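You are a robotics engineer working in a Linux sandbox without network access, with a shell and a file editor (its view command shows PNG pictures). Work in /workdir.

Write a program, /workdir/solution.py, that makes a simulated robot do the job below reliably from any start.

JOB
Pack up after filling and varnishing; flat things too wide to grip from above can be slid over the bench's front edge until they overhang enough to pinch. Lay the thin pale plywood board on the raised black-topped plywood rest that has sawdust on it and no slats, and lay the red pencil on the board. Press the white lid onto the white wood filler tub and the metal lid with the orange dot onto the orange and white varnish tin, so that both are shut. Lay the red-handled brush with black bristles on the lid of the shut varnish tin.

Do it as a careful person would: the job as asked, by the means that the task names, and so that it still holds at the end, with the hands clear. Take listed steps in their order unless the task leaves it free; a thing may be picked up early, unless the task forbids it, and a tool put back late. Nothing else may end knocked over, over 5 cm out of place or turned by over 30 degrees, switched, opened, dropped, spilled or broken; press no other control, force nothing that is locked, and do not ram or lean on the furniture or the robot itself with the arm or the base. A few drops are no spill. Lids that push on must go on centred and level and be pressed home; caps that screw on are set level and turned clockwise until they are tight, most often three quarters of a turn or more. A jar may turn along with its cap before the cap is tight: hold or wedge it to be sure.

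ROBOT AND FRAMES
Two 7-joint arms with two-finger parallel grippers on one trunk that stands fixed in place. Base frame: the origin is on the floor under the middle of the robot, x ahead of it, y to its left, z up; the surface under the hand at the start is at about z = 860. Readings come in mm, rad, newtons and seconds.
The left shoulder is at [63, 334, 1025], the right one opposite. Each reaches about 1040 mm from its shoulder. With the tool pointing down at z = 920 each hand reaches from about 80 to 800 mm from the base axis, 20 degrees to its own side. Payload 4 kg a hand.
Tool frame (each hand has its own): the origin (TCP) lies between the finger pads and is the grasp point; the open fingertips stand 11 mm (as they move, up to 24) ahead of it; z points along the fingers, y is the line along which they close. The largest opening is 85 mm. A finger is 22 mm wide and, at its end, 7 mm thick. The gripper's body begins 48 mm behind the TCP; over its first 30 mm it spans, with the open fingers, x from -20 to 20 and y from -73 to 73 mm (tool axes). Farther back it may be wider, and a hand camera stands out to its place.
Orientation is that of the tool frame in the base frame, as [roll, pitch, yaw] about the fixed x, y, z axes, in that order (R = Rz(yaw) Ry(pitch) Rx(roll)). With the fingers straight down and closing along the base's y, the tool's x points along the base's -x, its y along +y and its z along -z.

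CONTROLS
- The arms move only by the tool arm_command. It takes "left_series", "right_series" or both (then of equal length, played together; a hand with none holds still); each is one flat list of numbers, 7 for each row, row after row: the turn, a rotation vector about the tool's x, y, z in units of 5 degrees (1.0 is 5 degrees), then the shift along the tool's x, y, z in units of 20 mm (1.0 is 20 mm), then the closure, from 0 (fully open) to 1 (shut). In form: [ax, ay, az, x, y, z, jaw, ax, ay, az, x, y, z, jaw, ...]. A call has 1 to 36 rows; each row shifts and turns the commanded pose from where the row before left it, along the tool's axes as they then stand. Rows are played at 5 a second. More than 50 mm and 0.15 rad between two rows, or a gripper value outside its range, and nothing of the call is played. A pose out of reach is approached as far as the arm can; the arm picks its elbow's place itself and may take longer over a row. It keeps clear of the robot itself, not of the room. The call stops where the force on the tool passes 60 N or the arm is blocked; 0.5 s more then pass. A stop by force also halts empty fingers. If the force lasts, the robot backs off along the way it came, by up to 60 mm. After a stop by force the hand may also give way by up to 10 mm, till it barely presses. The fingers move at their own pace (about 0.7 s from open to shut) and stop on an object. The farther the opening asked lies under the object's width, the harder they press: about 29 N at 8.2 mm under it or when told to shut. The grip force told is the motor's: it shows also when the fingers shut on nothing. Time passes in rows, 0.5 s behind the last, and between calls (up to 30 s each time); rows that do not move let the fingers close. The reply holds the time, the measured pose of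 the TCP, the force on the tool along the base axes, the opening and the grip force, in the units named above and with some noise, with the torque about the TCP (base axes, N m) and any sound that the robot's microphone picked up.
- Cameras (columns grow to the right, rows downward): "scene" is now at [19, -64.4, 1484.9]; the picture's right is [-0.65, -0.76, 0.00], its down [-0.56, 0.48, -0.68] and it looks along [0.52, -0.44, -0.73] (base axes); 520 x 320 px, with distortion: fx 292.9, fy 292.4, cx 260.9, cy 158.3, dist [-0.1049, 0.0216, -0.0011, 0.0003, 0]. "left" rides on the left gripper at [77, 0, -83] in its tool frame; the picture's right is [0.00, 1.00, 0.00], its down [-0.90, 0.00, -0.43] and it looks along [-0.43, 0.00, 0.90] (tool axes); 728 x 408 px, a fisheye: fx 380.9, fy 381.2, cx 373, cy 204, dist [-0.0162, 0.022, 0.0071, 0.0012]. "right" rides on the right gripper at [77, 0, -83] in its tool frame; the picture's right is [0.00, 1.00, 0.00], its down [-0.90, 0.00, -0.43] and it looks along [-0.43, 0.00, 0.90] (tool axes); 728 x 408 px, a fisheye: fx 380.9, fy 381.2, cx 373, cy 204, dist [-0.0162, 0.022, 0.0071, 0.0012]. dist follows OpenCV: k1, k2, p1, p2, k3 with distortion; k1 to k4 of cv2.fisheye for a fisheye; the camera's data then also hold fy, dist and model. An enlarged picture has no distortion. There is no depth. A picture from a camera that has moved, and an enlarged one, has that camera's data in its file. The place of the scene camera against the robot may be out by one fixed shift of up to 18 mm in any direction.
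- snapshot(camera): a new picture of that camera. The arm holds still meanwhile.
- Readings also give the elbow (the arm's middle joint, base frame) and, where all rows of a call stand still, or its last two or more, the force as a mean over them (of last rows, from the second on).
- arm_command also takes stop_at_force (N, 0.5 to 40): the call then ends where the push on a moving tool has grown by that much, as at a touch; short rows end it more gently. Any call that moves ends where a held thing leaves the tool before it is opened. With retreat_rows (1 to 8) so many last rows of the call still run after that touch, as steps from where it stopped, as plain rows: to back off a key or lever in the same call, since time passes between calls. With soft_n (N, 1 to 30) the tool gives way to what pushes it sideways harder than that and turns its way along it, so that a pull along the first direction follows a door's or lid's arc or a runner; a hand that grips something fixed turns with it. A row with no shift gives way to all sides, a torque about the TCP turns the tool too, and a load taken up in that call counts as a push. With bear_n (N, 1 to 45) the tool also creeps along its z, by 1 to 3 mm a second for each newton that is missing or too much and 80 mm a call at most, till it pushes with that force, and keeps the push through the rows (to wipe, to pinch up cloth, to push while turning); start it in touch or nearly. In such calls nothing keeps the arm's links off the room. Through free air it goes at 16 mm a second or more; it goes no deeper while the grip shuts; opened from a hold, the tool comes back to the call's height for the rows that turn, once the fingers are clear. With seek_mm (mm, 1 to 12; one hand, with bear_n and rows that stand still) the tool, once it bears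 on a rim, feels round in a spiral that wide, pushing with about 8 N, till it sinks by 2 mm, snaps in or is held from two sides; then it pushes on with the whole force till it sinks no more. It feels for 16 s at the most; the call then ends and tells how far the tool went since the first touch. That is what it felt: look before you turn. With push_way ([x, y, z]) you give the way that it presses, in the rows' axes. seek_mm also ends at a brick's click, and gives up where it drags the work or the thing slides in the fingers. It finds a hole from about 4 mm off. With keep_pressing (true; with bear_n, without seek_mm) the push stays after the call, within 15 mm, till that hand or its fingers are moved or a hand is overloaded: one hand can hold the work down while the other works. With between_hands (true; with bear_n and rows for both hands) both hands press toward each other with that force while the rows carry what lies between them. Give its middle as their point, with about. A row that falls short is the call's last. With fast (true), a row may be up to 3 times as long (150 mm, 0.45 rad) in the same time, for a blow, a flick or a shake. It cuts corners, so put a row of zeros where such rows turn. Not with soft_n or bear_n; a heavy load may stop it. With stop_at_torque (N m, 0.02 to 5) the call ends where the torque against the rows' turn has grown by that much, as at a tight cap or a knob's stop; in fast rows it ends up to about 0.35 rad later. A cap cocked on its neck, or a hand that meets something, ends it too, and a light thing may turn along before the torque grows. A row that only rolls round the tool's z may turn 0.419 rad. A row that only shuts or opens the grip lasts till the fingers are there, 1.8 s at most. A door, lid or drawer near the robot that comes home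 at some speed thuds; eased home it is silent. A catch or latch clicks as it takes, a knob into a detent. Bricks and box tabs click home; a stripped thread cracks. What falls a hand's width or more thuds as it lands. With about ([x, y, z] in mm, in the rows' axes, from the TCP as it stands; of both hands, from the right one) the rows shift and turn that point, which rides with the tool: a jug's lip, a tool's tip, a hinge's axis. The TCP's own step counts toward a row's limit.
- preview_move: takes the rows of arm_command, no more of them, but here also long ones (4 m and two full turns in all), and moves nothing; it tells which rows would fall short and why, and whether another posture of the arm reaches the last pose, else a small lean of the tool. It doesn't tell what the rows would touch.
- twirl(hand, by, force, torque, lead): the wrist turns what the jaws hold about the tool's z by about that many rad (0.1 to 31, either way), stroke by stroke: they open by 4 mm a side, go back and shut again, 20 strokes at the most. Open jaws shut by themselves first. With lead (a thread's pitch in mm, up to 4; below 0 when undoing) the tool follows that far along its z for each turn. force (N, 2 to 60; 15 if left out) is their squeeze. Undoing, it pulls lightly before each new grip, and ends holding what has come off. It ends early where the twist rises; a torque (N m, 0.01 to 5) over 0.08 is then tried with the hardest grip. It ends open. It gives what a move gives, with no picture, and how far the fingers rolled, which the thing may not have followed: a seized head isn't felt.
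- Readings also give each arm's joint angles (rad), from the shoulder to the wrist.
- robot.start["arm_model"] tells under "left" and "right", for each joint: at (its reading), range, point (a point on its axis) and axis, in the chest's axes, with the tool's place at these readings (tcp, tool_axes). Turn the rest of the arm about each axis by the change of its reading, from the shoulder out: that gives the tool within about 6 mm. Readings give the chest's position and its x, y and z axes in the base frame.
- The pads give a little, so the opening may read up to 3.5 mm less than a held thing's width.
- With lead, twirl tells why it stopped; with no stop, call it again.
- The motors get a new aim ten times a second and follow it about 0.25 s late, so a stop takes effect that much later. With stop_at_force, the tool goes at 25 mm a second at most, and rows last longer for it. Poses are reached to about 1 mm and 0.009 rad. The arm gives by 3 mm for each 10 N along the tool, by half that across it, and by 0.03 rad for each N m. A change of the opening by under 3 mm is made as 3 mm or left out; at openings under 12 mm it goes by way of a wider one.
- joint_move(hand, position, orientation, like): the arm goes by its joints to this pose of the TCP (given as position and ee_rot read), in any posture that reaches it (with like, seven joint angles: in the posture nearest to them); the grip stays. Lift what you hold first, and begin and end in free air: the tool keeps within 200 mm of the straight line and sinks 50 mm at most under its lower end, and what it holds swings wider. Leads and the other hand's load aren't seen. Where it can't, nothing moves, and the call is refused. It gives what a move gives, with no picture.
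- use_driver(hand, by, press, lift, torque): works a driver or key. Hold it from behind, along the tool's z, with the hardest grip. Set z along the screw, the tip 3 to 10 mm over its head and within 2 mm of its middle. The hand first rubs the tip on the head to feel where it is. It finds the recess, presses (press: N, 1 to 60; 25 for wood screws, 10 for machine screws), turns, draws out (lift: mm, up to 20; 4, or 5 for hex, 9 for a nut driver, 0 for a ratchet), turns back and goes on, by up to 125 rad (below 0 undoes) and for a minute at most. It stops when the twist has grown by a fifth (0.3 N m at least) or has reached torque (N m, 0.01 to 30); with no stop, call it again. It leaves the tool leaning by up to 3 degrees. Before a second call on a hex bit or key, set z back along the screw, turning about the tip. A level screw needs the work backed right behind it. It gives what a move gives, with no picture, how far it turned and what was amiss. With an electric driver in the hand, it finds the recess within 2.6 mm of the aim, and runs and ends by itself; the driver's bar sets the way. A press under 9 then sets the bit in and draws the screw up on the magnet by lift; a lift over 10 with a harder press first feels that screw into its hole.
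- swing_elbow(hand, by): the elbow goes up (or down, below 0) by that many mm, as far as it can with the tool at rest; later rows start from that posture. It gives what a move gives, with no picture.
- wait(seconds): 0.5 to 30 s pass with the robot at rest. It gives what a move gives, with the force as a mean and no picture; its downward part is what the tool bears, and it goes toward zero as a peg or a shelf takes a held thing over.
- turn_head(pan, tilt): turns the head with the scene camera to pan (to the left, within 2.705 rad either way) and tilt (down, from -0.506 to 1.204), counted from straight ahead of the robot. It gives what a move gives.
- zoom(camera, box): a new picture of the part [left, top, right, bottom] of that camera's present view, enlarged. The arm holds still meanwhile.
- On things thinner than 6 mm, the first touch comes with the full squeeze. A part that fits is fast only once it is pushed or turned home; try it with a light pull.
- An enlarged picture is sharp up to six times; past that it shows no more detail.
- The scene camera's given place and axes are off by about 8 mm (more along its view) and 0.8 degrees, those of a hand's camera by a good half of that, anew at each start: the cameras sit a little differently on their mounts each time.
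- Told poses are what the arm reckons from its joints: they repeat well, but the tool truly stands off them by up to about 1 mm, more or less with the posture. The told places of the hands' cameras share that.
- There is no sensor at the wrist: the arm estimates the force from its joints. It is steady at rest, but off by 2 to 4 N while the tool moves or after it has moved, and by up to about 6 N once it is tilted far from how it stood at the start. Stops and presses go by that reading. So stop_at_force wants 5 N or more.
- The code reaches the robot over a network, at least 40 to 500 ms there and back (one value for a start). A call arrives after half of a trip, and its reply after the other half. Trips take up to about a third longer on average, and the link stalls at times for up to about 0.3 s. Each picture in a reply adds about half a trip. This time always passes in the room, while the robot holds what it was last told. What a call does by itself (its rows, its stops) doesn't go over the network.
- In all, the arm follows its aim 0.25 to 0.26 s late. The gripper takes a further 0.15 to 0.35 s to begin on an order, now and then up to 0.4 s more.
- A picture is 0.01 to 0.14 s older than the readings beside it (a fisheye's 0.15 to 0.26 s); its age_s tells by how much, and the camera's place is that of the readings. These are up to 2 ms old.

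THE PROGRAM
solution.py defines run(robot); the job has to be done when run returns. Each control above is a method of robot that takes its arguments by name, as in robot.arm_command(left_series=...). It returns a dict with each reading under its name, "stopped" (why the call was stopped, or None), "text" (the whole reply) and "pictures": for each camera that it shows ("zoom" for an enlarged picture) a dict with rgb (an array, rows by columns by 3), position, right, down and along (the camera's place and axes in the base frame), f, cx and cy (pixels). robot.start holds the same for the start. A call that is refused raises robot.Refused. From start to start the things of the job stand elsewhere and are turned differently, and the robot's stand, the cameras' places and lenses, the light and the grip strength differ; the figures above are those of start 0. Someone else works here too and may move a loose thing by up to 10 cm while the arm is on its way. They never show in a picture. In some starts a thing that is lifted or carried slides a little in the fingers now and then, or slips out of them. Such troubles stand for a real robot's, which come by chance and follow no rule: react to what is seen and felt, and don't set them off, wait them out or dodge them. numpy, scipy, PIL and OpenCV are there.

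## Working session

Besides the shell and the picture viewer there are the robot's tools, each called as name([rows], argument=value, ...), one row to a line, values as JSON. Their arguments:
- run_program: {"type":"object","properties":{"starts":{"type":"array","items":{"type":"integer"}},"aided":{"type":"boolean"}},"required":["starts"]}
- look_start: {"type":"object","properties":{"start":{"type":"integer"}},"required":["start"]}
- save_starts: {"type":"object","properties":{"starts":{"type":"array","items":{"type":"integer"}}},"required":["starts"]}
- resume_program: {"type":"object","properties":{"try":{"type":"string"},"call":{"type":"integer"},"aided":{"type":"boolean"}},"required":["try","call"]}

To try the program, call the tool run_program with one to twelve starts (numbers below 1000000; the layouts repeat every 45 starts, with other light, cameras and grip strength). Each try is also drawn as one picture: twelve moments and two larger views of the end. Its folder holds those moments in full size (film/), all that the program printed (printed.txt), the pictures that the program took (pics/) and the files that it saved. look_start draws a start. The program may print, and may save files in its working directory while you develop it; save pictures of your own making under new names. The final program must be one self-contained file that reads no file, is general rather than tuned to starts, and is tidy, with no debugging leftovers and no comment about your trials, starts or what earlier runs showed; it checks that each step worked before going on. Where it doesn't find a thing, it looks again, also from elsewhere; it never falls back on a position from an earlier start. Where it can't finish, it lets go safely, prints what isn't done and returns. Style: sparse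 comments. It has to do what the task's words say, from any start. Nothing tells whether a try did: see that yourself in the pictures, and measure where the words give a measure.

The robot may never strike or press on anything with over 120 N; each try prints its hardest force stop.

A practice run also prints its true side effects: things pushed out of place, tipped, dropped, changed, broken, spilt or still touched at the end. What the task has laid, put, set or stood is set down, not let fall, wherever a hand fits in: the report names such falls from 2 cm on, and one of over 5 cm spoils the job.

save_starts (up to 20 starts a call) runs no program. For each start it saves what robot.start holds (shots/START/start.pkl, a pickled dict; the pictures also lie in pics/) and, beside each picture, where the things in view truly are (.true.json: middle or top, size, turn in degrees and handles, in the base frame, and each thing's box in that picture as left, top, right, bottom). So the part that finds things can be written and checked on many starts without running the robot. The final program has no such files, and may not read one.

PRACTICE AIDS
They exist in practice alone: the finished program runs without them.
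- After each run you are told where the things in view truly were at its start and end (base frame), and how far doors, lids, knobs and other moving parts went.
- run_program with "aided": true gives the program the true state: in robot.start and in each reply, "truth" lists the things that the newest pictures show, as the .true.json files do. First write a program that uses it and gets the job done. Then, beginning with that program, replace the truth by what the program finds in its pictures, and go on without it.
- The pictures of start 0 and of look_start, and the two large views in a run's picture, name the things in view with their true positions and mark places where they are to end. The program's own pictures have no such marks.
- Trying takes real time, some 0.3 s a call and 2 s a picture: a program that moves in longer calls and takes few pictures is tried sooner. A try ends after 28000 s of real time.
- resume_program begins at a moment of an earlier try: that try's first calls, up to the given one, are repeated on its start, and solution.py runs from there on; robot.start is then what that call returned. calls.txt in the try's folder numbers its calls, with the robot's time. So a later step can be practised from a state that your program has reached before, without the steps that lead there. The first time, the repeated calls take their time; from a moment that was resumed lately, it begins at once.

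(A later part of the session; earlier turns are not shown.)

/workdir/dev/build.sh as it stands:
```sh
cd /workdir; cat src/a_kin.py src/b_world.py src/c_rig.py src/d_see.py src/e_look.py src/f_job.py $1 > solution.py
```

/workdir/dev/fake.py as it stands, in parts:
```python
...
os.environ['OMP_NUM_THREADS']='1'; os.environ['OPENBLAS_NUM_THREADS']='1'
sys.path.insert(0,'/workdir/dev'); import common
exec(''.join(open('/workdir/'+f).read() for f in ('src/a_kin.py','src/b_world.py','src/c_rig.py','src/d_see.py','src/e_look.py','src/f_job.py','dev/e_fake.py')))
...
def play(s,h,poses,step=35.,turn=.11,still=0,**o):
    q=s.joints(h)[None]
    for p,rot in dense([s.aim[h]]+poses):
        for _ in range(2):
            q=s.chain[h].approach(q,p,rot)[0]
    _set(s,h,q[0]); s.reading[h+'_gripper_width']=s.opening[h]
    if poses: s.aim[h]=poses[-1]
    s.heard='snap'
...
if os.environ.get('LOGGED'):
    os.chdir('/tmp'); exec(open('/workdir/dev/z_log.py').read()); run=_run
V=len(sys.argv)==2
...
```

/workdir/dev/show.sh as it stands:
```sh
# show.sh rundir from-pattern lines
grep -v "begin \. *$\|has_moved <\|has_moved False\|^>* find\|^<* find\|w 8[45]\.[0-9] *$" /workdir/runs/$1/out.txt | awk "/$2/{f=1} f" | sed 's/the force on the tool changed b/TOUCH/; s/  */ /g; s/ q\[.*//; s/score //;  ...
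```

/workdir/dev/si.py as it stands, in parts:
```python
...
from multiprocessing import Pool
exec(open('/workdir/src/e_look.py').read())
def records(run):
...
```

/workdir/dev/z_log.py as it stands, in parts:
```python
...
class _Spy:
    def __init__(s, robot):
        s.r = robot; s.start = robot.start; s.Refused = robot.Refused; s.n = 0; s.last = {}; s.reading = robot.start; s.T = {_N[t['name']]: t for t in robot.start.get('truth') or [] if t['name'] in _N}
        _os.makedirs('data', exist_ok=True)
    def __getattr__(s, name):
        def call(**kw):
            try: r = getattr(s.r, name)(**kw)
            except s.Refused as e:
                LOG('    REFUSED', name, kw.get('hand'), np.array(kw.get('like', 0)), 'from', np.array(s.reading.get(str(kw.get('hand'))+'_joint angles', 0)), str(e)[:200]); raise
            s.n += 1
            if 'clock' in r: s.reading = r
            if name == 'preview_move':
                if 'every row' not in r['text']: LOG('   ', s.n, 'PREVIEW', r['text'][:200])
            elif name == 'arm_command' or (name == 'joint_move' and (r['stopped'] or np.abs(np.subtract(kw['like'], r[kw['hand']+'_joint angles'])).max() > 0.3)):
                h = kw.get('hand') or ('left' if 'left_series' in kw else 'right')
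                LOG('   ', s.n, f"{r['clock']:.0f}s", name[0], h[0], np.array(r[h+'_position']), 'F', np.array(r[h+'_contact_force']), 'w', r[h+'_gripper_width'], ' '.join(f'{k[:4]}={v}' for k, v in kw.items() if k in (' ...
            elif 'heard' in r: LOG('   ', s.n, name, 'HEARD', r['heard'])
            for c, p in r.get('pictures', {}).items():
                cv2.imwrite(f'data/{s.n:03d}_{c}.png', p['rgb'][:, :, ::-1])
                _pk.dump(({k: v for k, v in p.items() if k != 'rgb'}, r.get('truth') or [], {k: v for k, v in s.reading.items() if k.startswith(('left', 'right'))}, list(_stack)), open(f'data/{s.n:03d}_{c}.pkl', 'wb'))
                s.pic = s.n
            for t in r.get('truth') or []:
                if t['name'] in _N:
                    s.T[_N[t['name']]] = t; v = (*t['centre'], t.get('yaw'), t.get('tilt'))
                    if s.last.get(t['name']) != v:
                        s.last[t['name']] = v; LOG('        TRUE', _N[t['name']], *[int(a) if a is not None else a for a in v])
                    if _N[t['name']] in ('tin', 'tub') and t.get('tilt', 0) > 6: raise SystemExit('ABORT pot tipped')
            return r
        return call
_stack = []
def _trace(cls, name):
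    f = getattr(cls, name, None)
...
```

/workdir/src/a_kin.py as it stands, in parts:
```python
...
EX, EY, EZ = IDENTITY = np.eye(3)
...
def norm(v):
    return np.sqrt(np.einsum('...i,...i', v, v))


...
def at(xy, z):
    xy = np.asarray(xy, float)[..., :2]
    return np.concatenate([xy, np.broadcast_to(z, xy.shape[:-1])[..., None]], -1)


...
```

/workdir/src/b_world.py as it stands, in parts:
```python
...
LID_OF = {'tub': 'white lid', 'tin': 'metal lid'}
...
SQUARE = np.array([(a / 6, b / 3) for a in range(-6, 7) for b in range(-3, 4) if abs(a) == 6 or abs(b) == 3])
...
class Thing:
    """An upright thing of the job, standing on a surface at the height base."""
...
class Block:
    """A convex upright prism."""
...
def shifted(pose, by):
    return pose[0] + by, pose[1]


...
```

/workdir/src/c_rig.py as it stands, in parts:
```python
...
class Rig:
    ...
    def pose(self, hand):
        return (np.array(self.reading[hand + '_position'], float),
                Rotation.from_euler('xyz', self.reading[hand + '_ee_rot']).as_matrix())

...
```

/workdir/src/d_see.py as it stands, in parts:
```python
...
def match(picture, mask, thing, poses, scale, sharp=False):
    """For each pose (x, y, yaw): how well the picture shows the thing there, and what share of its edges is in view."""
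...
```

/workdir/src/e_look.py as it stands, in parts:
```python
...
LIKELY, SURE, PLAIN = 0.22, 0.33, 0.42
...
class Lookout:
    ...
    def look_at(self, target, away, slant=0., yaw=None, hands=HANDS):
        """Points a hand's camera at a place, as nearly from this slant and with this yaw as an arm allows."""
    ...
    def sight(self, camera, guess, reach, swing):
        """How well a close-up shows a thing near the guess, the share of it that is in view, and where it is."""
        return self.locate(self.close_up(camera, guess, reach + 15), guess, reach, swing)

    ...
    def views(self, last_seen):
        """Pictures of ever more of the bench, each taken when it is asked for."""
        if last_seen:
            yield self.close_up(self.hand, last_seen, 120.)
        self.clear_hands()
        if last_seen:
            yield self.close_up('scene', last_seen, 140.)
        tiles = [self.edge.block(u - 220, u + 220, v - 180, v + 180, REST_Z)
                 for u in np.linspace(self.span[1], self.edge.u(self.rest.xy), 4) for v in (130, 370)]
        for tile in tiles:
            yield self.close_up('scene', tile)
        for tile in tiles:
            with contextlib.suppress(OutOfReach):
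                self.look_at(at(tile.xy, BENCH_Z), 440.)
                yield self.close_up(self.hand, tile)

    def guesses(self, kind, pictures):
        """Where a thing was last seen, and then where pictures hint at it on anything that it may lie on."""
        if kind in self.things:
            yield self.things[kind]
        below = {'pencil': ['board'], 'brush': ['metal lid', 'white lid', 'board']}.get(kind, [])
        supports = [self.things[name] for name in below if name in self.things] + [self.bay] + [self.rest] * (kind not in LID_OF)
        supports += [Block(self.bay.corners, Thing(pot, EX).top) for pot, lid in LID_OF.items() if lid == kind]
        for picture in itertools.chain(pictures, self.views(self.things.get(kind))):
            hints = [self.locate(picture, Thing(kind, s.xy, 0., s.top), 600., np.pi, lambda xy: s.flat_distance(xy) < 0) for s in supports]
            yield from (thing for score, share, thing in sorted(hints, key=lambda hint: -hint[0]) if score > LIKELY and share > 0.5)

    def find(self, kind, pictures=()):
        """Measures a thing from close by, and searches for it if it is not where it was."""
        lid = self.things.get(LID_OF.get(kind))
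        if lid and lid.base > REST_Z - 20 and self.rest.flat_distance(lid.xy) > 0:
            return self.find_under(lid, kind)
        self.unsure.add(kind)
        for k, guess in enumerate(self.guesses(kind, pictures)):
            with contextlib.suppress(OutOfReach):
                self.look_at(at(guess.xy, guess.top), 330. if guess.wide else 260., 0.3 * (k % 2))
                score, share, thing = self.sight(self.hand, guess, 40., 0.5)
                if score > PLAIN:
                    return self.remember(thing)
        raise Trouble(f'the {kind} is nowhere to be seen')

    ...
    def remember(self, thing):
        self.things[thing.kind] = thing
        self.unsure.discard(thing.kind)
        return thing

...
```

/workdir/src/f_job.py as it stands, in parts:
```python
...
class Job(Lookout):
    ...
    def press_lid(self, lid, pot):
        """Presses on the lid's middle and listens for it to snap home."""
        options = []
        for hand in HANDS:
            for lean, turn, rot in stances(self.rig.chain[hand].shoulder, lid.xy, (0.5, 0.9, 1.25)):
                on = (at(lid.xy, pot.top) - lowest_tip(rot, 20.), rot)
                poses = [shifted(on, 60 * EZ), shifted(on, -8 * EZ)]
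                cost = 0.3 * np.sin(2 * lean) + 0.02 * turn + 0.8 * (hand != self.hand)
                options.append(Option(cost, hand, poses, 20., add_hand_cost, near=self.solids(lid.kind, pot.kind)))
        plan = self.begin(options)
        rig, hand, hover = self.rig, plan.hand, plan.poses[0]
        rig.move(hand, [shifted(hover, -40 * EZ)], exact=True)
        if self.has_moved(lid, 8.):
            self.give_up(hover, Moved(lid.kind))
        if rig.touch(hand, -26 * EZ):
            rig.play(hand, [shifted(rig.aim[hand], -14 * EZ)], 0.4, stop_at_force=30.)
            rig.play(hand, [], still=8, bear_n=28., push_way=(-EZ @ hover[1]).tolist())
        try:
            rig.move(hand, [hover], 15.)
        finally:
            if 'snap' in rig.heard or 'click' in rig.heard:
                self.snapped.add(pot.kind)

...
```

```bash
cd /workdir; cat src/c_rig.py; sed -n 270,300p src/f_job.py
```

```text
class Option:
    """One way to make a move: a cost, a hand, the poses that it passes and its first opening.

    An option that is not complete yet has a function, more, that gives its continuations.
    """

    def __init__(self, cost, hand, poses, opening, more=None, **details):
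        self.cost, self.hand, self.poses, self.opening, self.more = cost, hand, poses, opening, more
        self.rated, self.strain = 0, 0.
        self.__dict__.update(details)

    def extended(self, cost, poses, more=None, **details):
        longer = copy.copy(self)
        longer.__dict__.update(details, cost=self.cost + cost, poses=self.poses + poses, more=more)
        return longer


def tightness(gap, least, easy):
    """A cost that is 0 from easy up, 1 at least and endless below it."""
    return np.where(gap < least, np.inf, np.clip((easy - gap) / (easy - least), 0, 1) ** 2)


class Rig:
    """Moves the arms, with a model of them to choose postures and clear ways."""

    MAST, HEAD, PLATE_Z, CEILING = np.array([-50., 0.]), np.array([-20., 0., 1520.]), 740., 1850.

    def __init__(self, robot):
        self.robot, self.reading = robot, robot.start
        self.chain = {hand: Chain(robot.start, hand) for hand in HANDS}
        self.aim = {hand: self.pose(hand) for hand in HANDS}
        self.opening = dict.fromkeys(HANDS, 85.)
        self.parking = {hand: self.joints(hand) for hand in HANDS}
        self.random = np.random.default_rng(0)
        self.heard = ''
        octagon = heading(np.arange(8) * np.pi / 4)
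        self.body = [Block(chain.shoulder[:2] + 66 * octagon, chain.shoulder[2] + 220) for chain in self.chain.values()]
        self.body.append(Block(self.MAST + 45 * octagon, self.CEILING))

    def pose(self, hand):
        return (np.array(self.reading[hand + '_position'], float),
                Rotation.from_euler('xyz', self.reading[hand + '_ee_rot']).as_matrix())

    def joints(self, hand):
        return np.array(self.reading[hand + '_joint angles'], float)

    def width(self, hand):
        return self.reading[hand + '_gripper_width']

    def force(self, hand):
        return np.array(self.reading[hand + '_contact_force'], float)

    def note(self, reply):
        self.reading = reply
        self.heard += str(reply.get('heard', ''))

    def rows(self, hand, poses, step, turn):
        path = dense([self.aim[hand]] + poses, step, turn)
        closure = 1 - self.opening[hand] / 85
        return [[*np.degrees(Rotation.from_matrix(a[1].T @ b[1]).as_rotvec()) / 5, *(b[0] - a[0]) @ a[1] / 20, closure]
                for a, b in zip(path, path[1:])]

    def play(self, hand, poses, step=35., turn=0.11, still=0, **options):
        """Sends the rows for these poses and tells why they were stopped, if they were."""
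        rows = self.rows(hand, poses, step, turn) + [[0.] * 6 + [1 - self.opening[hand] / 85]] * still
        for first in range(0, len(rows), 36):
            series = [float(x) for row in rows[first:first + 36] for x in row]
            self.note(self.robot.arm_command(**{hand + '_series': series}, **options))
            stopped = self.reading['stopped'] or ('out of reach' if 'out of reach' in self.reading['text'] else None)
            if stopped:
                self.aim[hand] = self.pose(hand)
                return stopped
        if 'bear_n' in options:
            self.aim[hand] = shifted(self.pose(hand), -np.interp(options['bear_n'], [10, 30], [3, 38]) * EZ)
        elif poses:
            self.aim[hand] = poses[-1]
        return None

    def move(self, hand, poses, step=35., turn=0.11, exact=False, slack=40.):
        """A move through free air; what the arm misses of it is made up."""
        stopped = self.play(hand, poses, step, turn)
        if stopped and 'left the tool' in stopped:
            if self.opening[hand] == 0:
                raise Slipped('it slipped out of the fingers')
            stopped = self.play(hand, poses[-1:], step, turn)
        if stopped:
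            raise Trouble(stopped)
        (p, rot), (aim, aim_rot) = self.pose(hand), self.aim[hand]
        miss, swing = p - aim, Rotation.from_matrix(aim_rot.T @ rot).as_rotvec()
        self.aim[hand] = (aim + miss * (1 if norm(miss) > 1.6 else 0.4),
                          aim_rot @ spin(unit(swing), norm(swing) * (1 if norm(swing) > 0.015 else 0.4)))
        if norm(miss) > (12 if norm(self.force(hand)) > 10 else slack):
            raise Trouble('the hand did not arrive')
        if norm(miss) > (1.6 if exact else 12):
            self.move(hand, poses[-1:], slack=12.)

    def touch(self, hand, by, force=5.):
        """Creeps until the tool meets something and tells whether it did."""
        stopped = self.play(hand, [shifted(self.aim[hand], by)], max(1., norm(by) / 35), stop_at_force=force)
        if stopped and 'left the tool' in stopped and self.opening[hand] == 0:
            raise Slipped('it slipped out of the fingers')
        return bool(stopped) and 'force' in stopped

    def grip(self, hand, opening):
        if opening != self.opening[hand]:
            self.opening[hand] = opening
            self.play(hand, [], still=3)
        return self.width(hand)

    def reaches(self, hand, poses):
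        series = [float(x) for row in self.rows(hand, poses, 400., 0.3)[:36] for x in row]
        return not series or 'every row is in reach' in self.robot.preview_move(**{hand + '_series': series})['text']

    def arm_balls(self, hand, q):
        points, _, tcp, tool = self.chain[hand].forward(q)
        spans = ((points[:, 1], points[:, 3], np.linspace(0.25, 1, 6), 52), (points[:, 3], points[:, 5], np.linspace(0.2, 1, 5), 47),
                 (points[:, 5], tcp, np.array([0.2, 0.4]), 41))
        centres = np.concatenate([a[:, None] + (b - a)[:, None] * t[:, None] for a, b, t, _ in spans], 1)
        return centres, np.concatenate([np.full(len(t), r) for _, _, t, r in spans]), tcp, tool

    def shape(self, hand):
        """Balls that cover an arm and its hand as they stand."""
        centres, radii, _, _ = self.arm_balls(hand, self.joints(hand))
        (p, rot), balls, post = self.pose(hand), hand_balls(self.width(hand)), self.chain[hand].shoulder - np.outer([0, 70, 140, 210], EZ)
        return np.vstack([post, centres[0], p + balls[:, :3] @ rot.T]), np.concatenate([[65] * 4, radii + 12, balls[:, 3] * 1.15 + 3.5])

    def clearance(self, hand, q, solids, other_q, opening=None):
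        """For each posture, the gap between the arm (with the hand, given its opening) and all else."""
        other = HANDS[hand == 'left']
        points, radii, tcp, tool = self.arm_balls(hand, q)
        upper_arm = points[:, :6]
        if opening is not None:
            balls = hand_balls(opening)
            points = np.concatenate([points, tcp[:, None] + balls[:, :3] @ tool.transpose(0, 2, 1)], 1)
            radii = np.concatenate([radii, balls[:, 3]])
        gap = np.minimum.reduce([distance(points, solids), norm(points[..., :2] - self.MAST) - 28,
                                 norm(points - self.HEAD) - 115, points[..., 2] - self.PLATE_Z, self.CEILING - points[..., 2]])
        for name in HANDS:
            shoulder = self.chain[name].shoulder
            post = np.hypot(norm(points[..., :2] - shoulder[:2]), np.maximum(points[..., 2] - shoulder[2], 0)) - 58
            first = 6 if name == hand else 0
            gap[:, first:] = np.minimum(gap, post - 15 * (name != hand))[:, first:]
        gap[:, 11:] = np.minimum(gap[:, 11:], norm(points[:, 11:, None] - upper_arm[:, None, ::2]).min(2) - 58)
        others, sizes, other_tcp, other_tool = self.arm_balls(other, other_q)
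        others = np.vstack([others[0], other_tcp - 70 * other_tool[:, :, 2]])
        apart = np.sqrt(np.maximum((points ** 2).sum(2)[..., None] - 2 * points @ others.T + (others ** 2).sum(1), 0))
        return (np.minimum(gap, (apart - np.append(sizes, 105) - 15).min(2)) - radii).min(1)

    def in_range(self, hand, pose, spare=0.):
        chain = self.chain[hand]
        wrist = pose[0] - chain.hand * pose[1][:, 2]
        return 238 + spare < norm(wrist - chain.shoulder) < chain.upper + chain.fore - 4 - spare / 2 and norm(wrist[:2] - self.MAST) > 86 + spare

    def rate(self, option, solids):
        """Follows an option's poses from every starting posture, and adds what the best costs in joint range and room."""
        hand, chain, poses = option.hand, self.chain[option.hand], option.poses[max(option.rated - 1, 0):]
        if not all(self.in_range(hand, pose) for pose in poses):
            return False
        if option.rated:
            first, q, strain = option.tracks
        else:
            first = q = chain.postures(*poses[0])
            strain = np.zeros(len(q))
        for p, rot in dense(poses):
            if len(q) == 0:
                break
            before = q
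            for _ in range(2):
                q = chain.approach(q, p, rot)[0]
            gap = self.clearance(hand, q, solids, self.parking[HANDS[hand == 'left']])
            strain = np.maximum(strain, tightness(chain.margin(q), 0.04, 0.3) + tightness(gap, 12, 40)
                                + tightness(-np.abs(q - before).max(1), -0.7, -0.3))
            first, q, strain = (x[np.isfinite(strain)] for x in (first, q, strain))
        if len(q):
            total = strain + 0.1 * np.abs(first - self.joints(hand)).max(1)
            option.tracks, option.rated, option.posture = (first, q, strain), len(option.poses), first[total.argmin()]
            option.cost, option.strain = option.cost - option.strain + total.min(), total.min()
        return len(q) > 0

    def choose(self, options, solids):
        """The complete options that an arm can follow, cheapest first, each with its starting posture."""
        queue, order = [], itertools.count()
        while True:
            for option in options:
                if np.isfinite(option.cost):
                    heapq.heappush(queue, (option.cost, next(order), option))
            if not queue:
                return
            option, options = heapq.heappop(queue)[2], []
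            if option.rated < len(option.poses):
                options = [option] * self.rate(option, solids)
            elif option.more:
                options = option.more(option)
            else:
                yield option

    def best(self, options, solids):
        return next(self.choose(options, solids), None)

    def route(self, hand, goal, solids, room, direct):
        """Postures that lead to the goal with straight, clear moves of the joints (two random trees that meet)."""
        chain, start = self.chain[hand], self.joints(hand)
        other_q, opening = self.joints(HANDS[hand == 'left']), self.width(hand)
        ends = self.clearance(hand, np.array([start, goal]), solids, other_q, opening)

        def advance(a, b):
            q = np.linspace(a, b, int(np.abs(b - a).max() / 0.05) + 2)
            wanted = np.minimum(ends[0] - 4 + room * np.abs(q - start).max(1), ends[1] - 4 + room * np.abs(q - goal).max(1))
            clear = self.clearance(hand, q, solids, other_q, opening) >= np.minimum(wanted, room)
            return b if clear.all() else q[max(clear.argmin() - 2, 0)]

        def grow(tree, toward):
            way = min(tree, key=lambda way: norm(way[-1] - toward))
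            q = advance(way[-1], toward)
            if norm(q - way[-1]) > 0.05:
                tree.append(way + [q])
            return way + [q]

        if direct and advance(start, goal) is goal:
            return [goal]
        trees, low = ([[start]], [[goal]]), chain.low + [0.15, 0.15, 0.15, 0.55, 0.15, 0.15, 0.15]
        for k in range(1200):
            via = start + (goal - start) * self.random.random() + self.random.normal(0, min(0.2 + k / 100, 1.2), 7)
            one = grow(trees[k % 2], np.clip(via, low, chain.high - 0.15))
            two = grow(trees[1 - k % 2], one[-1])
            if two[-1] is one[-1]:
                way, short = (one + two[-2::-1])[::1 - 2 * (k % 2)], []
                while len(way) > 1:
                    way = way[next((i for i in range(len(way) - 1, 1, -1) if (direct or short) and advance(way[0], way[i]) is way[i]), 1):]
                    short.append(way[0])
                return short
        return []

    def hop(self, hand, q):
        """One move by the joints; tells whether the arm took the posture that was asked."""
        _, _, tcp, tool = self.chain[hand].forward(q)
        with warnings.catch_warnings():
            warnings.simplefilter('ignore')
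            angles = Rotation.from_matrix(tool[0]).as_euler('xyz')
        try:
            self.note(self.robot.joint_move(hand=hand, position=tcp[0].tolist(), orientation=angles.tolist(), like=q.tolist()))
        except self.robot.Refused:
            return False
        self.aim[hand] = self.pose(hand)
        if self.reading['stopped']:
            raise Trouble(self.reading['stopped'])
        return np.abs(self.joints(hand) - q).max() < 0.35

    def travel(self, hand, goal, solids):
        """Takes the empty hand to a posture, in hops short enough to keep to the checked way."""
        for stride, room in ((1., 35.), (0.6, 22.), (0.5, 35.), (0.4, 18.)):
            way = [self.joints(hand)] + self.route(hand, goal, solids, room, direct=stride > 0.5)
            longest = stride * np.array([0.8, 0.6, 0.8, 0.8, 1., 1., 3.])
            hops = [q for a, b in zip(way, way[1:]) for q in np.linspace(a, b, int((np.abs(b - a) / longest).max()) + 2)[1:]]
            if hops and all(self.hop(hand, q) for q in hops):
                return
        raise OutOfReach(f'no clear way for the {hand} arm')

    def park(self, hand, solids):
        if np.abs(self.joints(hand) - self.parking[hand])[:6].max() > 0.3:
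            self.travel(hand, np.append(self.parking[hand][:6], np.clip(self.joints(hand)[6], -2.6, 2.6)), solids)

    def begin(self, options, solids):
        """Brings a hand to the first pose of the best option that the arm confirms it can follow."""
        for option in itertools.islice(self.choose(options, solids), 6):
            self.park(HANDS[option.hand == 'left'], solids)
            try:
                self.travel(option.hand, option.posture, solids)
            except OutOfReach:
                continue
            if self.reaches(option.hand, option.poses):
                self.grip(option.hand, option.opening)
                return option
        raise OutOfReach('no arm reaches there')
            for cost, tip in tips:
                yield cost + 0.35 * turn ** 2, (at(tip, thing.middle[2]) - tip_length(0) * rot[:, 2], rot)

    def settings(self, thing, take, support, gap=5.):
        """Places on the support from which the lower finger stays clear of it, with their costs."""
        finger = np.array([[x, 0, tip_length(0) - z] for x in np.linspace(-11, 11, 7) for z in (0, 15, 30)])
        nearer, backs = self.edge.right * np.sign(self.edge.u(thing.xy) - self.edge.u(support.xy)), np.arange(0, 130, 0.5)
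        for turn, short in itertools.product(np.radians(np.arange(-90, 91, 15)), (0, 55, 110) if thing.long else [0]):
            goal = thing.moved(support.xy + short * nearer, thing.yaw + turn, support.top)
            p, rot = carried(take, thing, goal)
            points = (p + finger @ rot.T)[:, :2]
            out = unit(points[9] - goal.xy)
            clear = support.flat_distance(points + backs[:, None, None] * out).min(1) > gap + PINCH[thing.kind][2]
            goal = goal.moved(goal.xy + backs[clear.argmax()] * out)
            if thing.long and (support.flat_distance(goal.xy) > -50 or self.in_the_way([goal, goal.moved(support.xy)])):
                continue
            if clear.any() and support.flat_distance(goal.xy) < -5:
                yield 0.1 * abs(turn) + norm(goal.xy - support.xy) / 400, goal

    def lifts(self, hand, thing, take, solids):
        """A few clear ways, with their costs, to raise a pinched thing above the rests and pots."""
        if thing.long:
            moves = itertools.product((30, -30, 60, -60, 100, -100), (0, 40, 80, -60, -100), (0, 0.35, -0.35, 0.6, -0.6), [25])
        else:
            moves = itertools.product((0, 70, -70), (60, 130), (0, 0.4, -0.4), (90, 40))
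        found, load = 0, load_balls(thing, take)
        for cost, (u, v, turn, z) in sorted((np.hypot(m[0], m[1]) / 600 + 0.2 * abs(m[2]) - m[3] / 5000, m) for m in moves):
            place = thing.moved(thing.xy + u * self.edge.right + v * self.edge.inward, thing.yaw + turn)
            poses = [shifted(take, 22 * EZ)] + [carried(take, thing, place.moved(base=b)) for b in (thing.base + z, REST_Z + 65)]
            if not all(self.rig.in_range(hand, pose, 20.) for pose in poses[1:]) or sweep_gap(poses[1:], load, solids) < 8:
                continue
```

```bash
cd /workdir; grep -h "stop=30.0\|bear=28" runs/02[37]_start*/out.txt | sed 's/  */ /g' | awk '{print}' | grep -c . ; echo snap in first stage; grep -h "stop=30.0" runs/02[37]_start*/out.txt | grep -c snap; echo snap in bear; grep -h "bear=28" runs/02[37]_start*/out.txt | grep -c snap; grep -h "stop=30.0" runs/02[37]_start*/out.txt | sed 's/  */ /g; s/.*F \[//; s/the force on the tool changed b/T/' | tr '\n' ';' | sed 's/ w [0-9.]* stop=30.0//g' | cut -c1-2200; ls runs/027_start138 runs/027_start138/film
```

```text
88
snap in first stage
19
snap in bear
7
 1.7 -2. 19.8] HEARD snap ; 0.7 -0.9 14.6] ;-3.5 -3.8 18.5] HEARD snap ;-0.1 0.8 4.5] ;-5.8 1.4 16.1] HEARD snap ;-2.3 2. 25.6] ;-1.3 -1.6 13.3] ; 1. 1.6 13.2] ;-1.8 -1. 13. ] HEARD snap ;-2. -0.5 21.8] ;-2.1 -0.7 21.1] ; 0.3 1.1 13. ] HEARD snap ;-4.6 -0.8 15. ] ;-1.2 -0.1 17.5] HEARD snap ; 1.8 -0.9 15.5] ;-0.6 1.4 15. ] HEARD snap ;-5.6 1. 17.1] ;-3. 0.3 14.9] HEARD snap ;-1.9 1.1 15.3] ;-1.8 0.8 12. ] ;-0.6 -2. 19. ] HEARD snap ;-2.2 -1. 21.8] ;-3.7 -0.4 21.1] HEARD snap ;-1.9 -0.2 21.3] ; 2.3 -3.1 14.7] HEARD snap ; 3.2 -1.2 17. ] HEARD snap ;-5.4 -3.3 16.4] HEARD snap ;-1.5 -3.9 15.3] HEARD snap ; 3.4 -2.3 14.2] ;-2.7 -2.1 17.1] ;-4.2 0.8 16.1] HEARD snap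 ;-1.2 -3.9 13.6] HEARD snap ; 2.3 1.3 15.7] HEARD snap ; 1. -0.8 13.9] ; 1.3 2.6 17.8] ;-4.3 3.7 17. ] ;-0.1 -2.5 15.3] HEARD snap ; 0. -1.8 17.9] ;-0.7 0.6 19.9] HEARD snap ;-6.6 -1.3 19.1] ; 0.9 2.3 13.2] ; 2. 1.5 13.4] ;0.6 0.2 9. ] ;-1.6 2.5 22.5] ;
runs/027_start138:
calls.txt
data
film
film.png
out.txt
pics
printed.txt
sights.pkl
solution.py

runs/027_start138/film:
00_0s.png
01_22s.png
02_44s.png
03_82s.png
04_115s.png
05_182s.png
06_237s.png
07_334s.png
08_461s.png
09_607s.png
10_674s.png
11_767s.png
```

```bash
cd /workdir; cat > dev/snapstat.py <<'E'
import glob,re,sys
for f in sorted(sum((glob.glob(f'/workdir/runs/{a}_start*/out.txt') for a in sys.argv[1:]),[])):
    L=open(f).read().split('\n'); out=[]
    for i,l in enumerate(L):
        if '> press_lid' in l:
            kind=l.split('<')[1][0]; s=''
            for m in L[i+1:i+40]:
                if m.startswith(('> ','! ')): break
                if ' a ' in m and ('stop=' in m or 'bear=' in m or 'HEARD' in m):
                    F=float(re.search(r'F \[(.*?)\]',m).group(1).split()[2])
                    s+=('t' if 'stop=5' in m else 'p' if 'stop=' in m else 'b' if 'bear' in m else 'L')+f'{F:.0f}'+('*' if 'snap' in m else '')+' '
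            out.append(kind+':'+s)
    print(f.split('/')[-2], ' | '.join(out))
E
python dev/snapstat.py 023 027
cat > dev/hintstat.py <<'E'
import glob,re,sys,numpy as np
R=[]
for f in sorted(sum((glob.glob(f'/workdir/runs/{a}_start*/out.txt') for a in sys.argv[1:]),[])):
    hint=False
    for l in open(f):
        if re.match(r'>+ find ',l): hint=False
        if 'SEE' in l and 'r600' in l: hint=True
        m=re.search(r'SEE (\d+) \w+ r40 <(\D+) .*score ([\d.]+) share ([\d.]+) off ([\d.]+) err \[(.*?)\]',l)
        if m and hint and float(m[3])>0.36:
            e=np.linalg.norm([float(x) for x in m[6].split()]); R.append((float(m[5]),m[2],float(m[3]),round(e),f.split('/')[-2][4:]+'/'+m[1]))
R.sort(reverse=True); print(len(R)); [print(r) for r in R[:22]]; print('false',[r for r in R if r[3]>15])
E
python dev/hintstat.py 023 027
```

```text
023_start108 w:t3 p20* b28  | m:t3 p15 b28 
023_start111 w:t4 p18* b28  | m:t-0 p4 b27 
023_start112 w:t3 p16* b29  | m:t4 p26 b29 
023_start113 w:t2 p13 b27*  | m:t2 p13 b28 
023_start115 w:t-3 p13* b27  | m:t2 p22 b29  | m:t2 p21 b29 
023_start116 w:t0 p13* b28  | m:t2 p15 b28 
023_start117 w:t1 p18* b27  | m:t-1 p16 b29 
023_start124 w:t3 p15* b28  | m:t4 p17 b28 
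023_start126 w:t2 p15* b28  | m:t3 p15 b28 
023_start127 w:t0 p12 b27* 
023_start93 w:t5 p19* b28  | m:t5 p22 b28 
023_start95 w:t0 p21* b32  | m:t3 p21 b28 L-1* 
027_start138 w:t0 p15* b28  | m:t0 p17* b28 
027_start139 
027_start142 w:t-1 p16* b28  | m:t0 p15* b28 
027_start143 w:t2 p14 b28*  | m:t3 p17 b28 L1* 
027_start152 w:t3 p16* b28  | m:t-0 p14* b28 
027_start154 w:t3 p16* b28  | m:t4 p14 b27 L1* 
027_start155 w:t6 p18 b28*  | m:t3 p17 b28 
027_start159 w:t2 p15* b28  | m:t2 p18 b28 L1* 
027_start162 w:
027_start165 w:t5 p20* b28  | m:t4 p19 b28 
027_start172 w:t1 p13 b28*  | m:t2 p13 b28* 
027_start179 w:t1 p9 b-1*  | m:t-0 p22 b28 
172
(41.6, 'board', 0.47, 35, 'start126/81')
(38.8, 'board', 0.48, 30, 'start162/100')
(36.0, 'board', 0.43, 33, 'start139/92')
(35.0, 'white lid', 0.67, 402, 'start139/77')
(34.2, 'board', 0.43, 39, 'start127/88')
(28.1, 'board', 0.56, 36, 'start115/85')
(27.2, 'board', 0.44, 36, 'start117/82')
(23.5, 'board', 0.48, 42, 'start159/89')
(22.4, 'white lid', 0.72, 405, 'start162/85')
(19.8, 'tin', 0.87, 1, 'start143/102')
(17.0, 'board', 0.85, 1, 'start93/85')
(8.6, 'brush', 0.7, 6, 'start152/66')
(7.7, 'pencil', 0.6, 3, 'start139/67')
(7.7, 'brush', 0.75, 4, 'start116/64')
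(7.6, 'brush', 0.75, 3, 'start117/62')
(7.5, 'board', 0.83, 3, 'start116/84')
(7.1, 'tin', 0.9, 1, 'start139/89')
(6.5, 'tin', 0.86, 3, 'start165/79')
(6.5, 'brush', 0.72, 3, 'start165/62')
(6.4, 'tin', 0.86, 2, 'start152/82')
(6.2, 'brush', 0.75, 2, 'start154/67')
(6.1, 'tin', 0.83, 3, 'start116/81')
false [(41.6, 'board', 0.47, 35, 'start126/81'), (38.8, 'board', 0.48, 30, 'start162/100'), (36.0, 'board', 0.43, 33, 'start139/92'), (35.0, 'white lid', 0.67, 402, 'start139/77'), (34.2, 'board', 0.43, 39, 'start127/88'), (28.1, 'board', 0.56, 36, 'start115/85'), (27.2, 'board', 0.44, 36, 'start117/82'), (23.5, 'board', 0.48, 42, 'start159/89'), (22.4, 'white lid', 0.72, 405, 'start162/85'), (1.1, 'board', 0.38, 88, 'start138/162')]
```

```bash
cd /workdir; for r in 027_start155 027_start165 027_start179 023_start108; do echo $r; awk '/> shut tin/{f=1} /> lay_brush/{f=0} f' runs/$r/out.txt | grep "HEARD\|^>> " | sed 's/  */ /g' | cut -c1-130; done
```

```text
027_start155
>> find metal lid
>> find tin
>> pinch_and_set <metal lid 460.4 -320.8 0 z860> <tin 790.4 -551.3 0 z860>
>> centre_lid <metal lid 767.5 -535.2 -15 z977> <tin 790.4 -551.3 0 z860> False
 406 693s a r [ 746.2 -505.7 989.2] F [-1.5 1.2 0.8] w 52.8 stop=10.0 HEARD snap 
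>> press_lid <metal lid 790.4 -551.3 -15 z977> <tin 790.4 -551.3 0 z860>
>> has_moved <brush 634.1 -389.3 166 z860> 8.0 [scene]
>> has_moved <pencil 512.8 269.1 32 z979> 8.0 [scene]
>> has_moved <white lid 743.1 -201.3 0 z968> 8.0 [scene]
>> find metal lid
>> find tub
>> find tin
>> has_moved <board 513.1 269.1 33 z970> 8.0 [scene]
027_start165
>> find metal lid
>> find tin
>> pinch_and_set <metal lid 411.7 -320.9 0 z860> <tin 754.5 -426.2 0 z860>
>> centre_lid <metal lid 726.6 -423.8 15 z977> <tin 754.5 -426.2 0 z860> False
 385 678s a r [ 691.3 -421.6 989.6] F [-5.2 -0.5 3.4] w 53.2 stop=10.0 HEARD snap 
>> press_lid <metal lid 754.5 -426.2 15 z977> <tin 754.5 -426.2 0 z860>
>> has_moved <brush 715.5 -319.9 0 z860> 8.0 [scene]
>> has_moved <pencil 460.6 281.2 36 z979> 8.0 [scene]
>> has_moved <white lid 639.7 -169.7 0 z968> 8.0 [scene]
>> find metal lid
>> find tub
>> find tin
>> has_moved <board 460.5 280.1 35 z970> 8.0 [scene]
027_start179
>> find metal lid
>> find tin
>> pinch_and_set <metal lid 169.8 -481.5 0 z860> <tin 223.3 -763.7 0 z860>
>> centre_lid <metal lid 218.4 -736.2 -15 z977> <tin 223.3 -763.7 0 z860> False
 365 776s a r [ 223.7 -709.5 991.2] F [-0.4 3.2 1.8] w 53.1 stop=10.0 HEARD snap 
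>> press_lid <metal lid 223.3 -763.7 -15 z977> <tin 223.3 -763.7 0 z860>
>> has_moved <brush 228.3 -583.7 32 z860> 8.0 [scene]
>> has_moved <pencil 630.4 -97.7 -30 z979> 8.0 [scene]
>> has_moved <white lid 385.8 -597.2 0 z968> 8.0 [scene]
>> find metal lid
>> find tub
>> find tin
>> has_moved <board 628.1 -95.2 -30 z970> 8.0 [scene]
023_start108
>> find metal lid
>> find tin
>> pinch_and_set <metal lid 509.8 -269.6 0 z860> <tin 878.5 -335.1 0 z860>
>> centre_lid <metal lid 851.5 -334.6 15 z977> <tin 878.5 -335.1 0 z860> False
 386 695s a r [ 807.9 -333.9 996.7] F [ 1.8 0.6 -1.4] w 52.8 HEARD snap 
>> press_lid <metal lid 878.5 -335.1 15 z977> <tin 878.5 -335.1 0 z860>
>> has_moved <brush 828.3 -207.1 174 z860> 8.0 [scene]
>> has_moved <pencil 566.3 324.9 -145 z979> 8.0 [scene]
>> has_moved <white lid 720.3 -64.8 15 z968> 8.0 [scene]
>> find metal lid
>> find tub
>> find tin
>> has_moved <board 563.4 324.5 33 z970> 8.0 [scene]
```

```bash
cd /workdir/dev; cat ed.py; cat > /tmp/e1.py <<'E'
import sys; sys.path.insert(0,'/workdir/dev')
p='/workdir/src/e_look.py'; s=open(p).read()
def rep(a,b):
    global s
    assert s.count(a)==1,a
    s=s.replace(a,b)
rep("""        below = {'pencil': ['board'], 'brush': ['metal lid', 'white lid', 'board']}.get(kind, [])
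        supports = [self.things[name] for name in below if name in self.things] + [self.bay] + [self.rest] * (kind not in LID_OF)
        supports += [Block(self.bay.corners, Thing(pot, EX).top) for pot, lid in LID_OF.items() if lid == kind]
""","""        below = {'pencil': ['board'], 'brush': ['metal lid', 'white lid', 'board']}.get(kind, [])
        supports = [self.things[name] for name in below if name in self.things] + [self.bay] + [self.rest] * (kind not in LID_OF)
        supports += [Block(pot.xy + 130 * SQUARE, pot.top) for pot in self.things.values() if LID_OF.get(pot.kind) == kind]
""")
rep("""            with contextlib.suppress(OutOfReach):
                self.look_at(at(guess.xy, guess.top), 330. if guess.wide else 260., 0.3 * (k % 2))
                score, share, thing = self.sight(self.hand, guess, 40., 0.5)
                if score > PLAIN:
                    return self.remember(thing)
""","""            with contextlib.suppress(OutOfReach):
                thing = self.measure(guess, k)
                if thing:
                    return self.remember(thing)
""")
rep("""    def find(self, kind, pictures=()):
""","""    def measure(self, guess, first):
        \"\"\"The thing near a guess, or None; a new place counts once a look from another slant shows it there too.\"\"\"
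        for k in range(first, first + 3):
            self.look_at(at(guess.xy, guess.top), 330. if guess.wide else 260., 0.3 * (k % 2))
            score, _, seen = self.sight(self.hand, guess, 40., 0.5)
            if score < PLAIN:
                break
            if norm(seen.xy - guess.xy) < 14:
                return seen
            guess = seen
        return None

    def find(self, kind, pictures=()):
""")
open(p,'w').write(s)
p='/workdir/src/f_job.py'; s=open(p).read()
rep("""push_way=(-EZ @ hover[1]).tolist())
        try:
""","""push_way=(-EZ @ hover[1]).tolist())
            rig.play(hand, [shifted(rig.pose(hand), 4 * EZ)], 1.5)
        try:
""")
open(p,'w').write(s)
p='/workdir/dev/z_log.py'; s=open(p).read()
rep("t.get('tilt', 0) > 6:","t.get('tilt', 0) > (50 if s.snaps > 1 else 6):")
rep("s.n = 0; s.last","s.n = s.snaps = 0; s.last")
rep("            s.n += 1\n","            s.n += 1; s.snaps += 'snap' in str(r.get('heard'))\n            if _tm.time() - _T0 > 3600: raise SystemExit('ABORT slow')\n")
rep("_stack = []\n","_stack = []; _T0 = _tm.time()\n")
open(p,'w').write(s)
E
python /tmp/e1.py; cd /workdir; grep -h "^REAL" runs/027*/out.txt | tr '\n' ' '; grep -h -A1 "bear=28" runs/027_start1[45]*/out.txt | grep " a " | sed 's/  */ /g' | cut -c1-70 | head -12; sh dev/build.sh dev/z_log.py; python dev/fake.py 6
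```

```text
class F:
    def __init__(s,n): s.p=f'/workdir/{n}'; s.s=open(s.p).read()
    def rep(s,a,b,n=1):
        assert s.s.count(a)==n,(a,s.s.count(a)); s.s=s.s.replace(a,b); open(s.p,'w').write(s.s); return s
    def cut(s,a,b,new):
        i=s.s.index(a); j=s.s.index(b,i) if b else len(s.s); s.s=s.s[:i]+new+s.s[j:]; open(s.p,'w').write(s.s); return s
REAL 1545 CPU 78 REAL 1125 CPU 50 REAL 1695 CPU 67 REAL 1303 CPU 66 REAL 1335 CPU 80 REAL 1440 CPU 71 REAL 1480 CPU 68 REAL 1459 CPU 68 REAL 1375 CPU 60 REAL 1476 CPU 66 REAL 1522 CPU 69 REAL 1918 CPU 80  349 729s a r [ 689.3 -126.7 993.6] F [-10. -4.3 28.1] w 20.3 bear=28.
 440 930s a r [ 739.4 -383.3 997.5] F [-6.3 -3.2 27.9] w 20.0 bear=28.
 441 932s a r [ 741. -382.3 1066. ] F [-0.1 -3.5 -1.1] w 20.0 
 297 459s a l [ 705.5 -236.5 993. ] F [-0.4 1.1 28. ] w 20.3 bear=28.0
 372 606s a r [ 733.2 -534.2 997.5] F [-4.8 -1.2 28.3] w 20.0 bear=28.
 373 608s a r [ 735.4 -536.6 1065.3] F [-2.7 -0.6 1.4] w 20.0 HEARD sn
 280 458s a l [657.4 -47.3 993.5] F [-6.8 2.5 27.8] w 20.4 bear=28.0 
 360 622s a r [ 836.5 -433.7 997. ] F [-3.9 -3.6 28. ] w 20.0 bear=28.
 274 451s a l [712.6 -78.1 993.3] F [-1.9 0.4 27.6] w 20.4 bear=28.0 
 403 680s a l [ 702.8 -350.3 996.7] F [-2.7 2.3 26.9] w 20.0 bear=28.0
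 339 558s a l [ 723.1 -197.8 993.4] F [-2.5 4.7 28.2] w 20.4 bear=28.0
 416 717s a r [ 775.4 -537.9 996.9] F [-10.1 7.5 28.5] w 20.0 bear=28.
look right [ 0.8  0.9  1.3  0.9 -1.2  1.7  1.1] 5
drag:r0.3/17 [ 0.9  1.   1.2  0.9 -1.2  1.5  0.9] 1
look right [ 1.6  0.9  1.9  1.5 -1.2  1.6  0.8] 1
reac:r0.7/-10e1 [ 1.5  1.2 -0.3  1.7  1.5  1.8  1.7] 4
look right [ 0.3  0.8 -1.3  0.8  0.6  1.3  0.5] 3
drag:l0.3/0 [-0.5  0.5 -1.   1.4  0.4  1.5  1.7] 6
look left [-0.8  0.5 -0.9  0.9 -0.   1.7  1.2] 1
look left [ 0.1  1.  -1.2  0.9  0.8  1.3  0.3] 2
pick:l0.8/46w8 [-0.2  1.4 -1.7  1.1  1.   1.1  0.7] 1
look left [-0.7  0.4 -1.4  1.5  0.8  1.5 -1.3] 1
look left [-0.6  0.4 -1.4  1.3  0.7  1.6 -1.2] 1
look left [ 0.   0.8 -1.5  1.5  1.1  1.3 -0.8] 1
look left [ 0.1  0.7 -1.1  1.1  1.   1.  -0.5] 1
drag:l0.2/0 [ 0.5  0.9 -0.6  0.8  0.5  1.5 -0.2] 1
look left [ 0.1  0.5 -1.1  1.7  0.7  0.9 -0.6] 1
reac:l0.4/0e1 [ 1.5  1.2 -0.3  1.8  1.6  1.8 -1.4] 4
cent:l0.1/90 [ 0.7  1.  -0.6  1.6  2.3  1.6 -2.4] 2
pres:l0.2/72 [ 0.3  1.  -1.   1.5  2.2  1.2 -1.9] 2
look left [ 0.5  0.9 -1.2  0.8  1.5  1.6 -1.2] 1
look left [ 0.7  1.1 -1.5  0.8  1.5  1.7 -1.2] 1
look right [-0.3  0.8 -1.   0.6  0.8  1.5 -0.3] 6
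drag:r0.2/0 [-0.6  0.9 -1.4  1.6  0.9  1.5 -0.8] 2
look right [-1.2  0.7 -2.1  2.2  1.   1.2 -1.1] 1
reac:l0.7/-20e1 [ 1.4  1.3 -0.3  1.7 -1.1 -1.7  1.9] 9
cent:l0.2/62 [ 0.5  1.4 -1.6  0.8 -1.  -0.9  2.3] 2
pres:r1.1/72 [-2.3 -1.4 -1.5  1.2 -0.6  0.8 -0.9] 6
look right [-0.3  0.8 -0.7  0.6  0.5  1.4 -0.2] 5
look right [-0.8  0.8 -1.5  1.6  1.1  1.3 -0.8] 2
pick:r0.6/32w39 [ 0.5  0.9  0.6  0.9  0.1  1.5 -1.7] 4
look right [-0.1  0.7 -0.   0.6 -0.   1.4  0. ] 1
look right [-0.1  0.7 -0.   0.6 -0.   1.4  0. ] 1
6 21s h81 drag:r0.3/17 reac:r0.7/-10e1 drag:l0.3/0 pick:l0.8/46w8 drag:l0.2/0 reac:l0.4/0e1 cent:l0.1/90 pres:l0.2/72 drag:r0.2/0 reac:l0.7/-20e1 cent:l0.2/62 pres:r1.1/72 pick:r0.6/32w39
```

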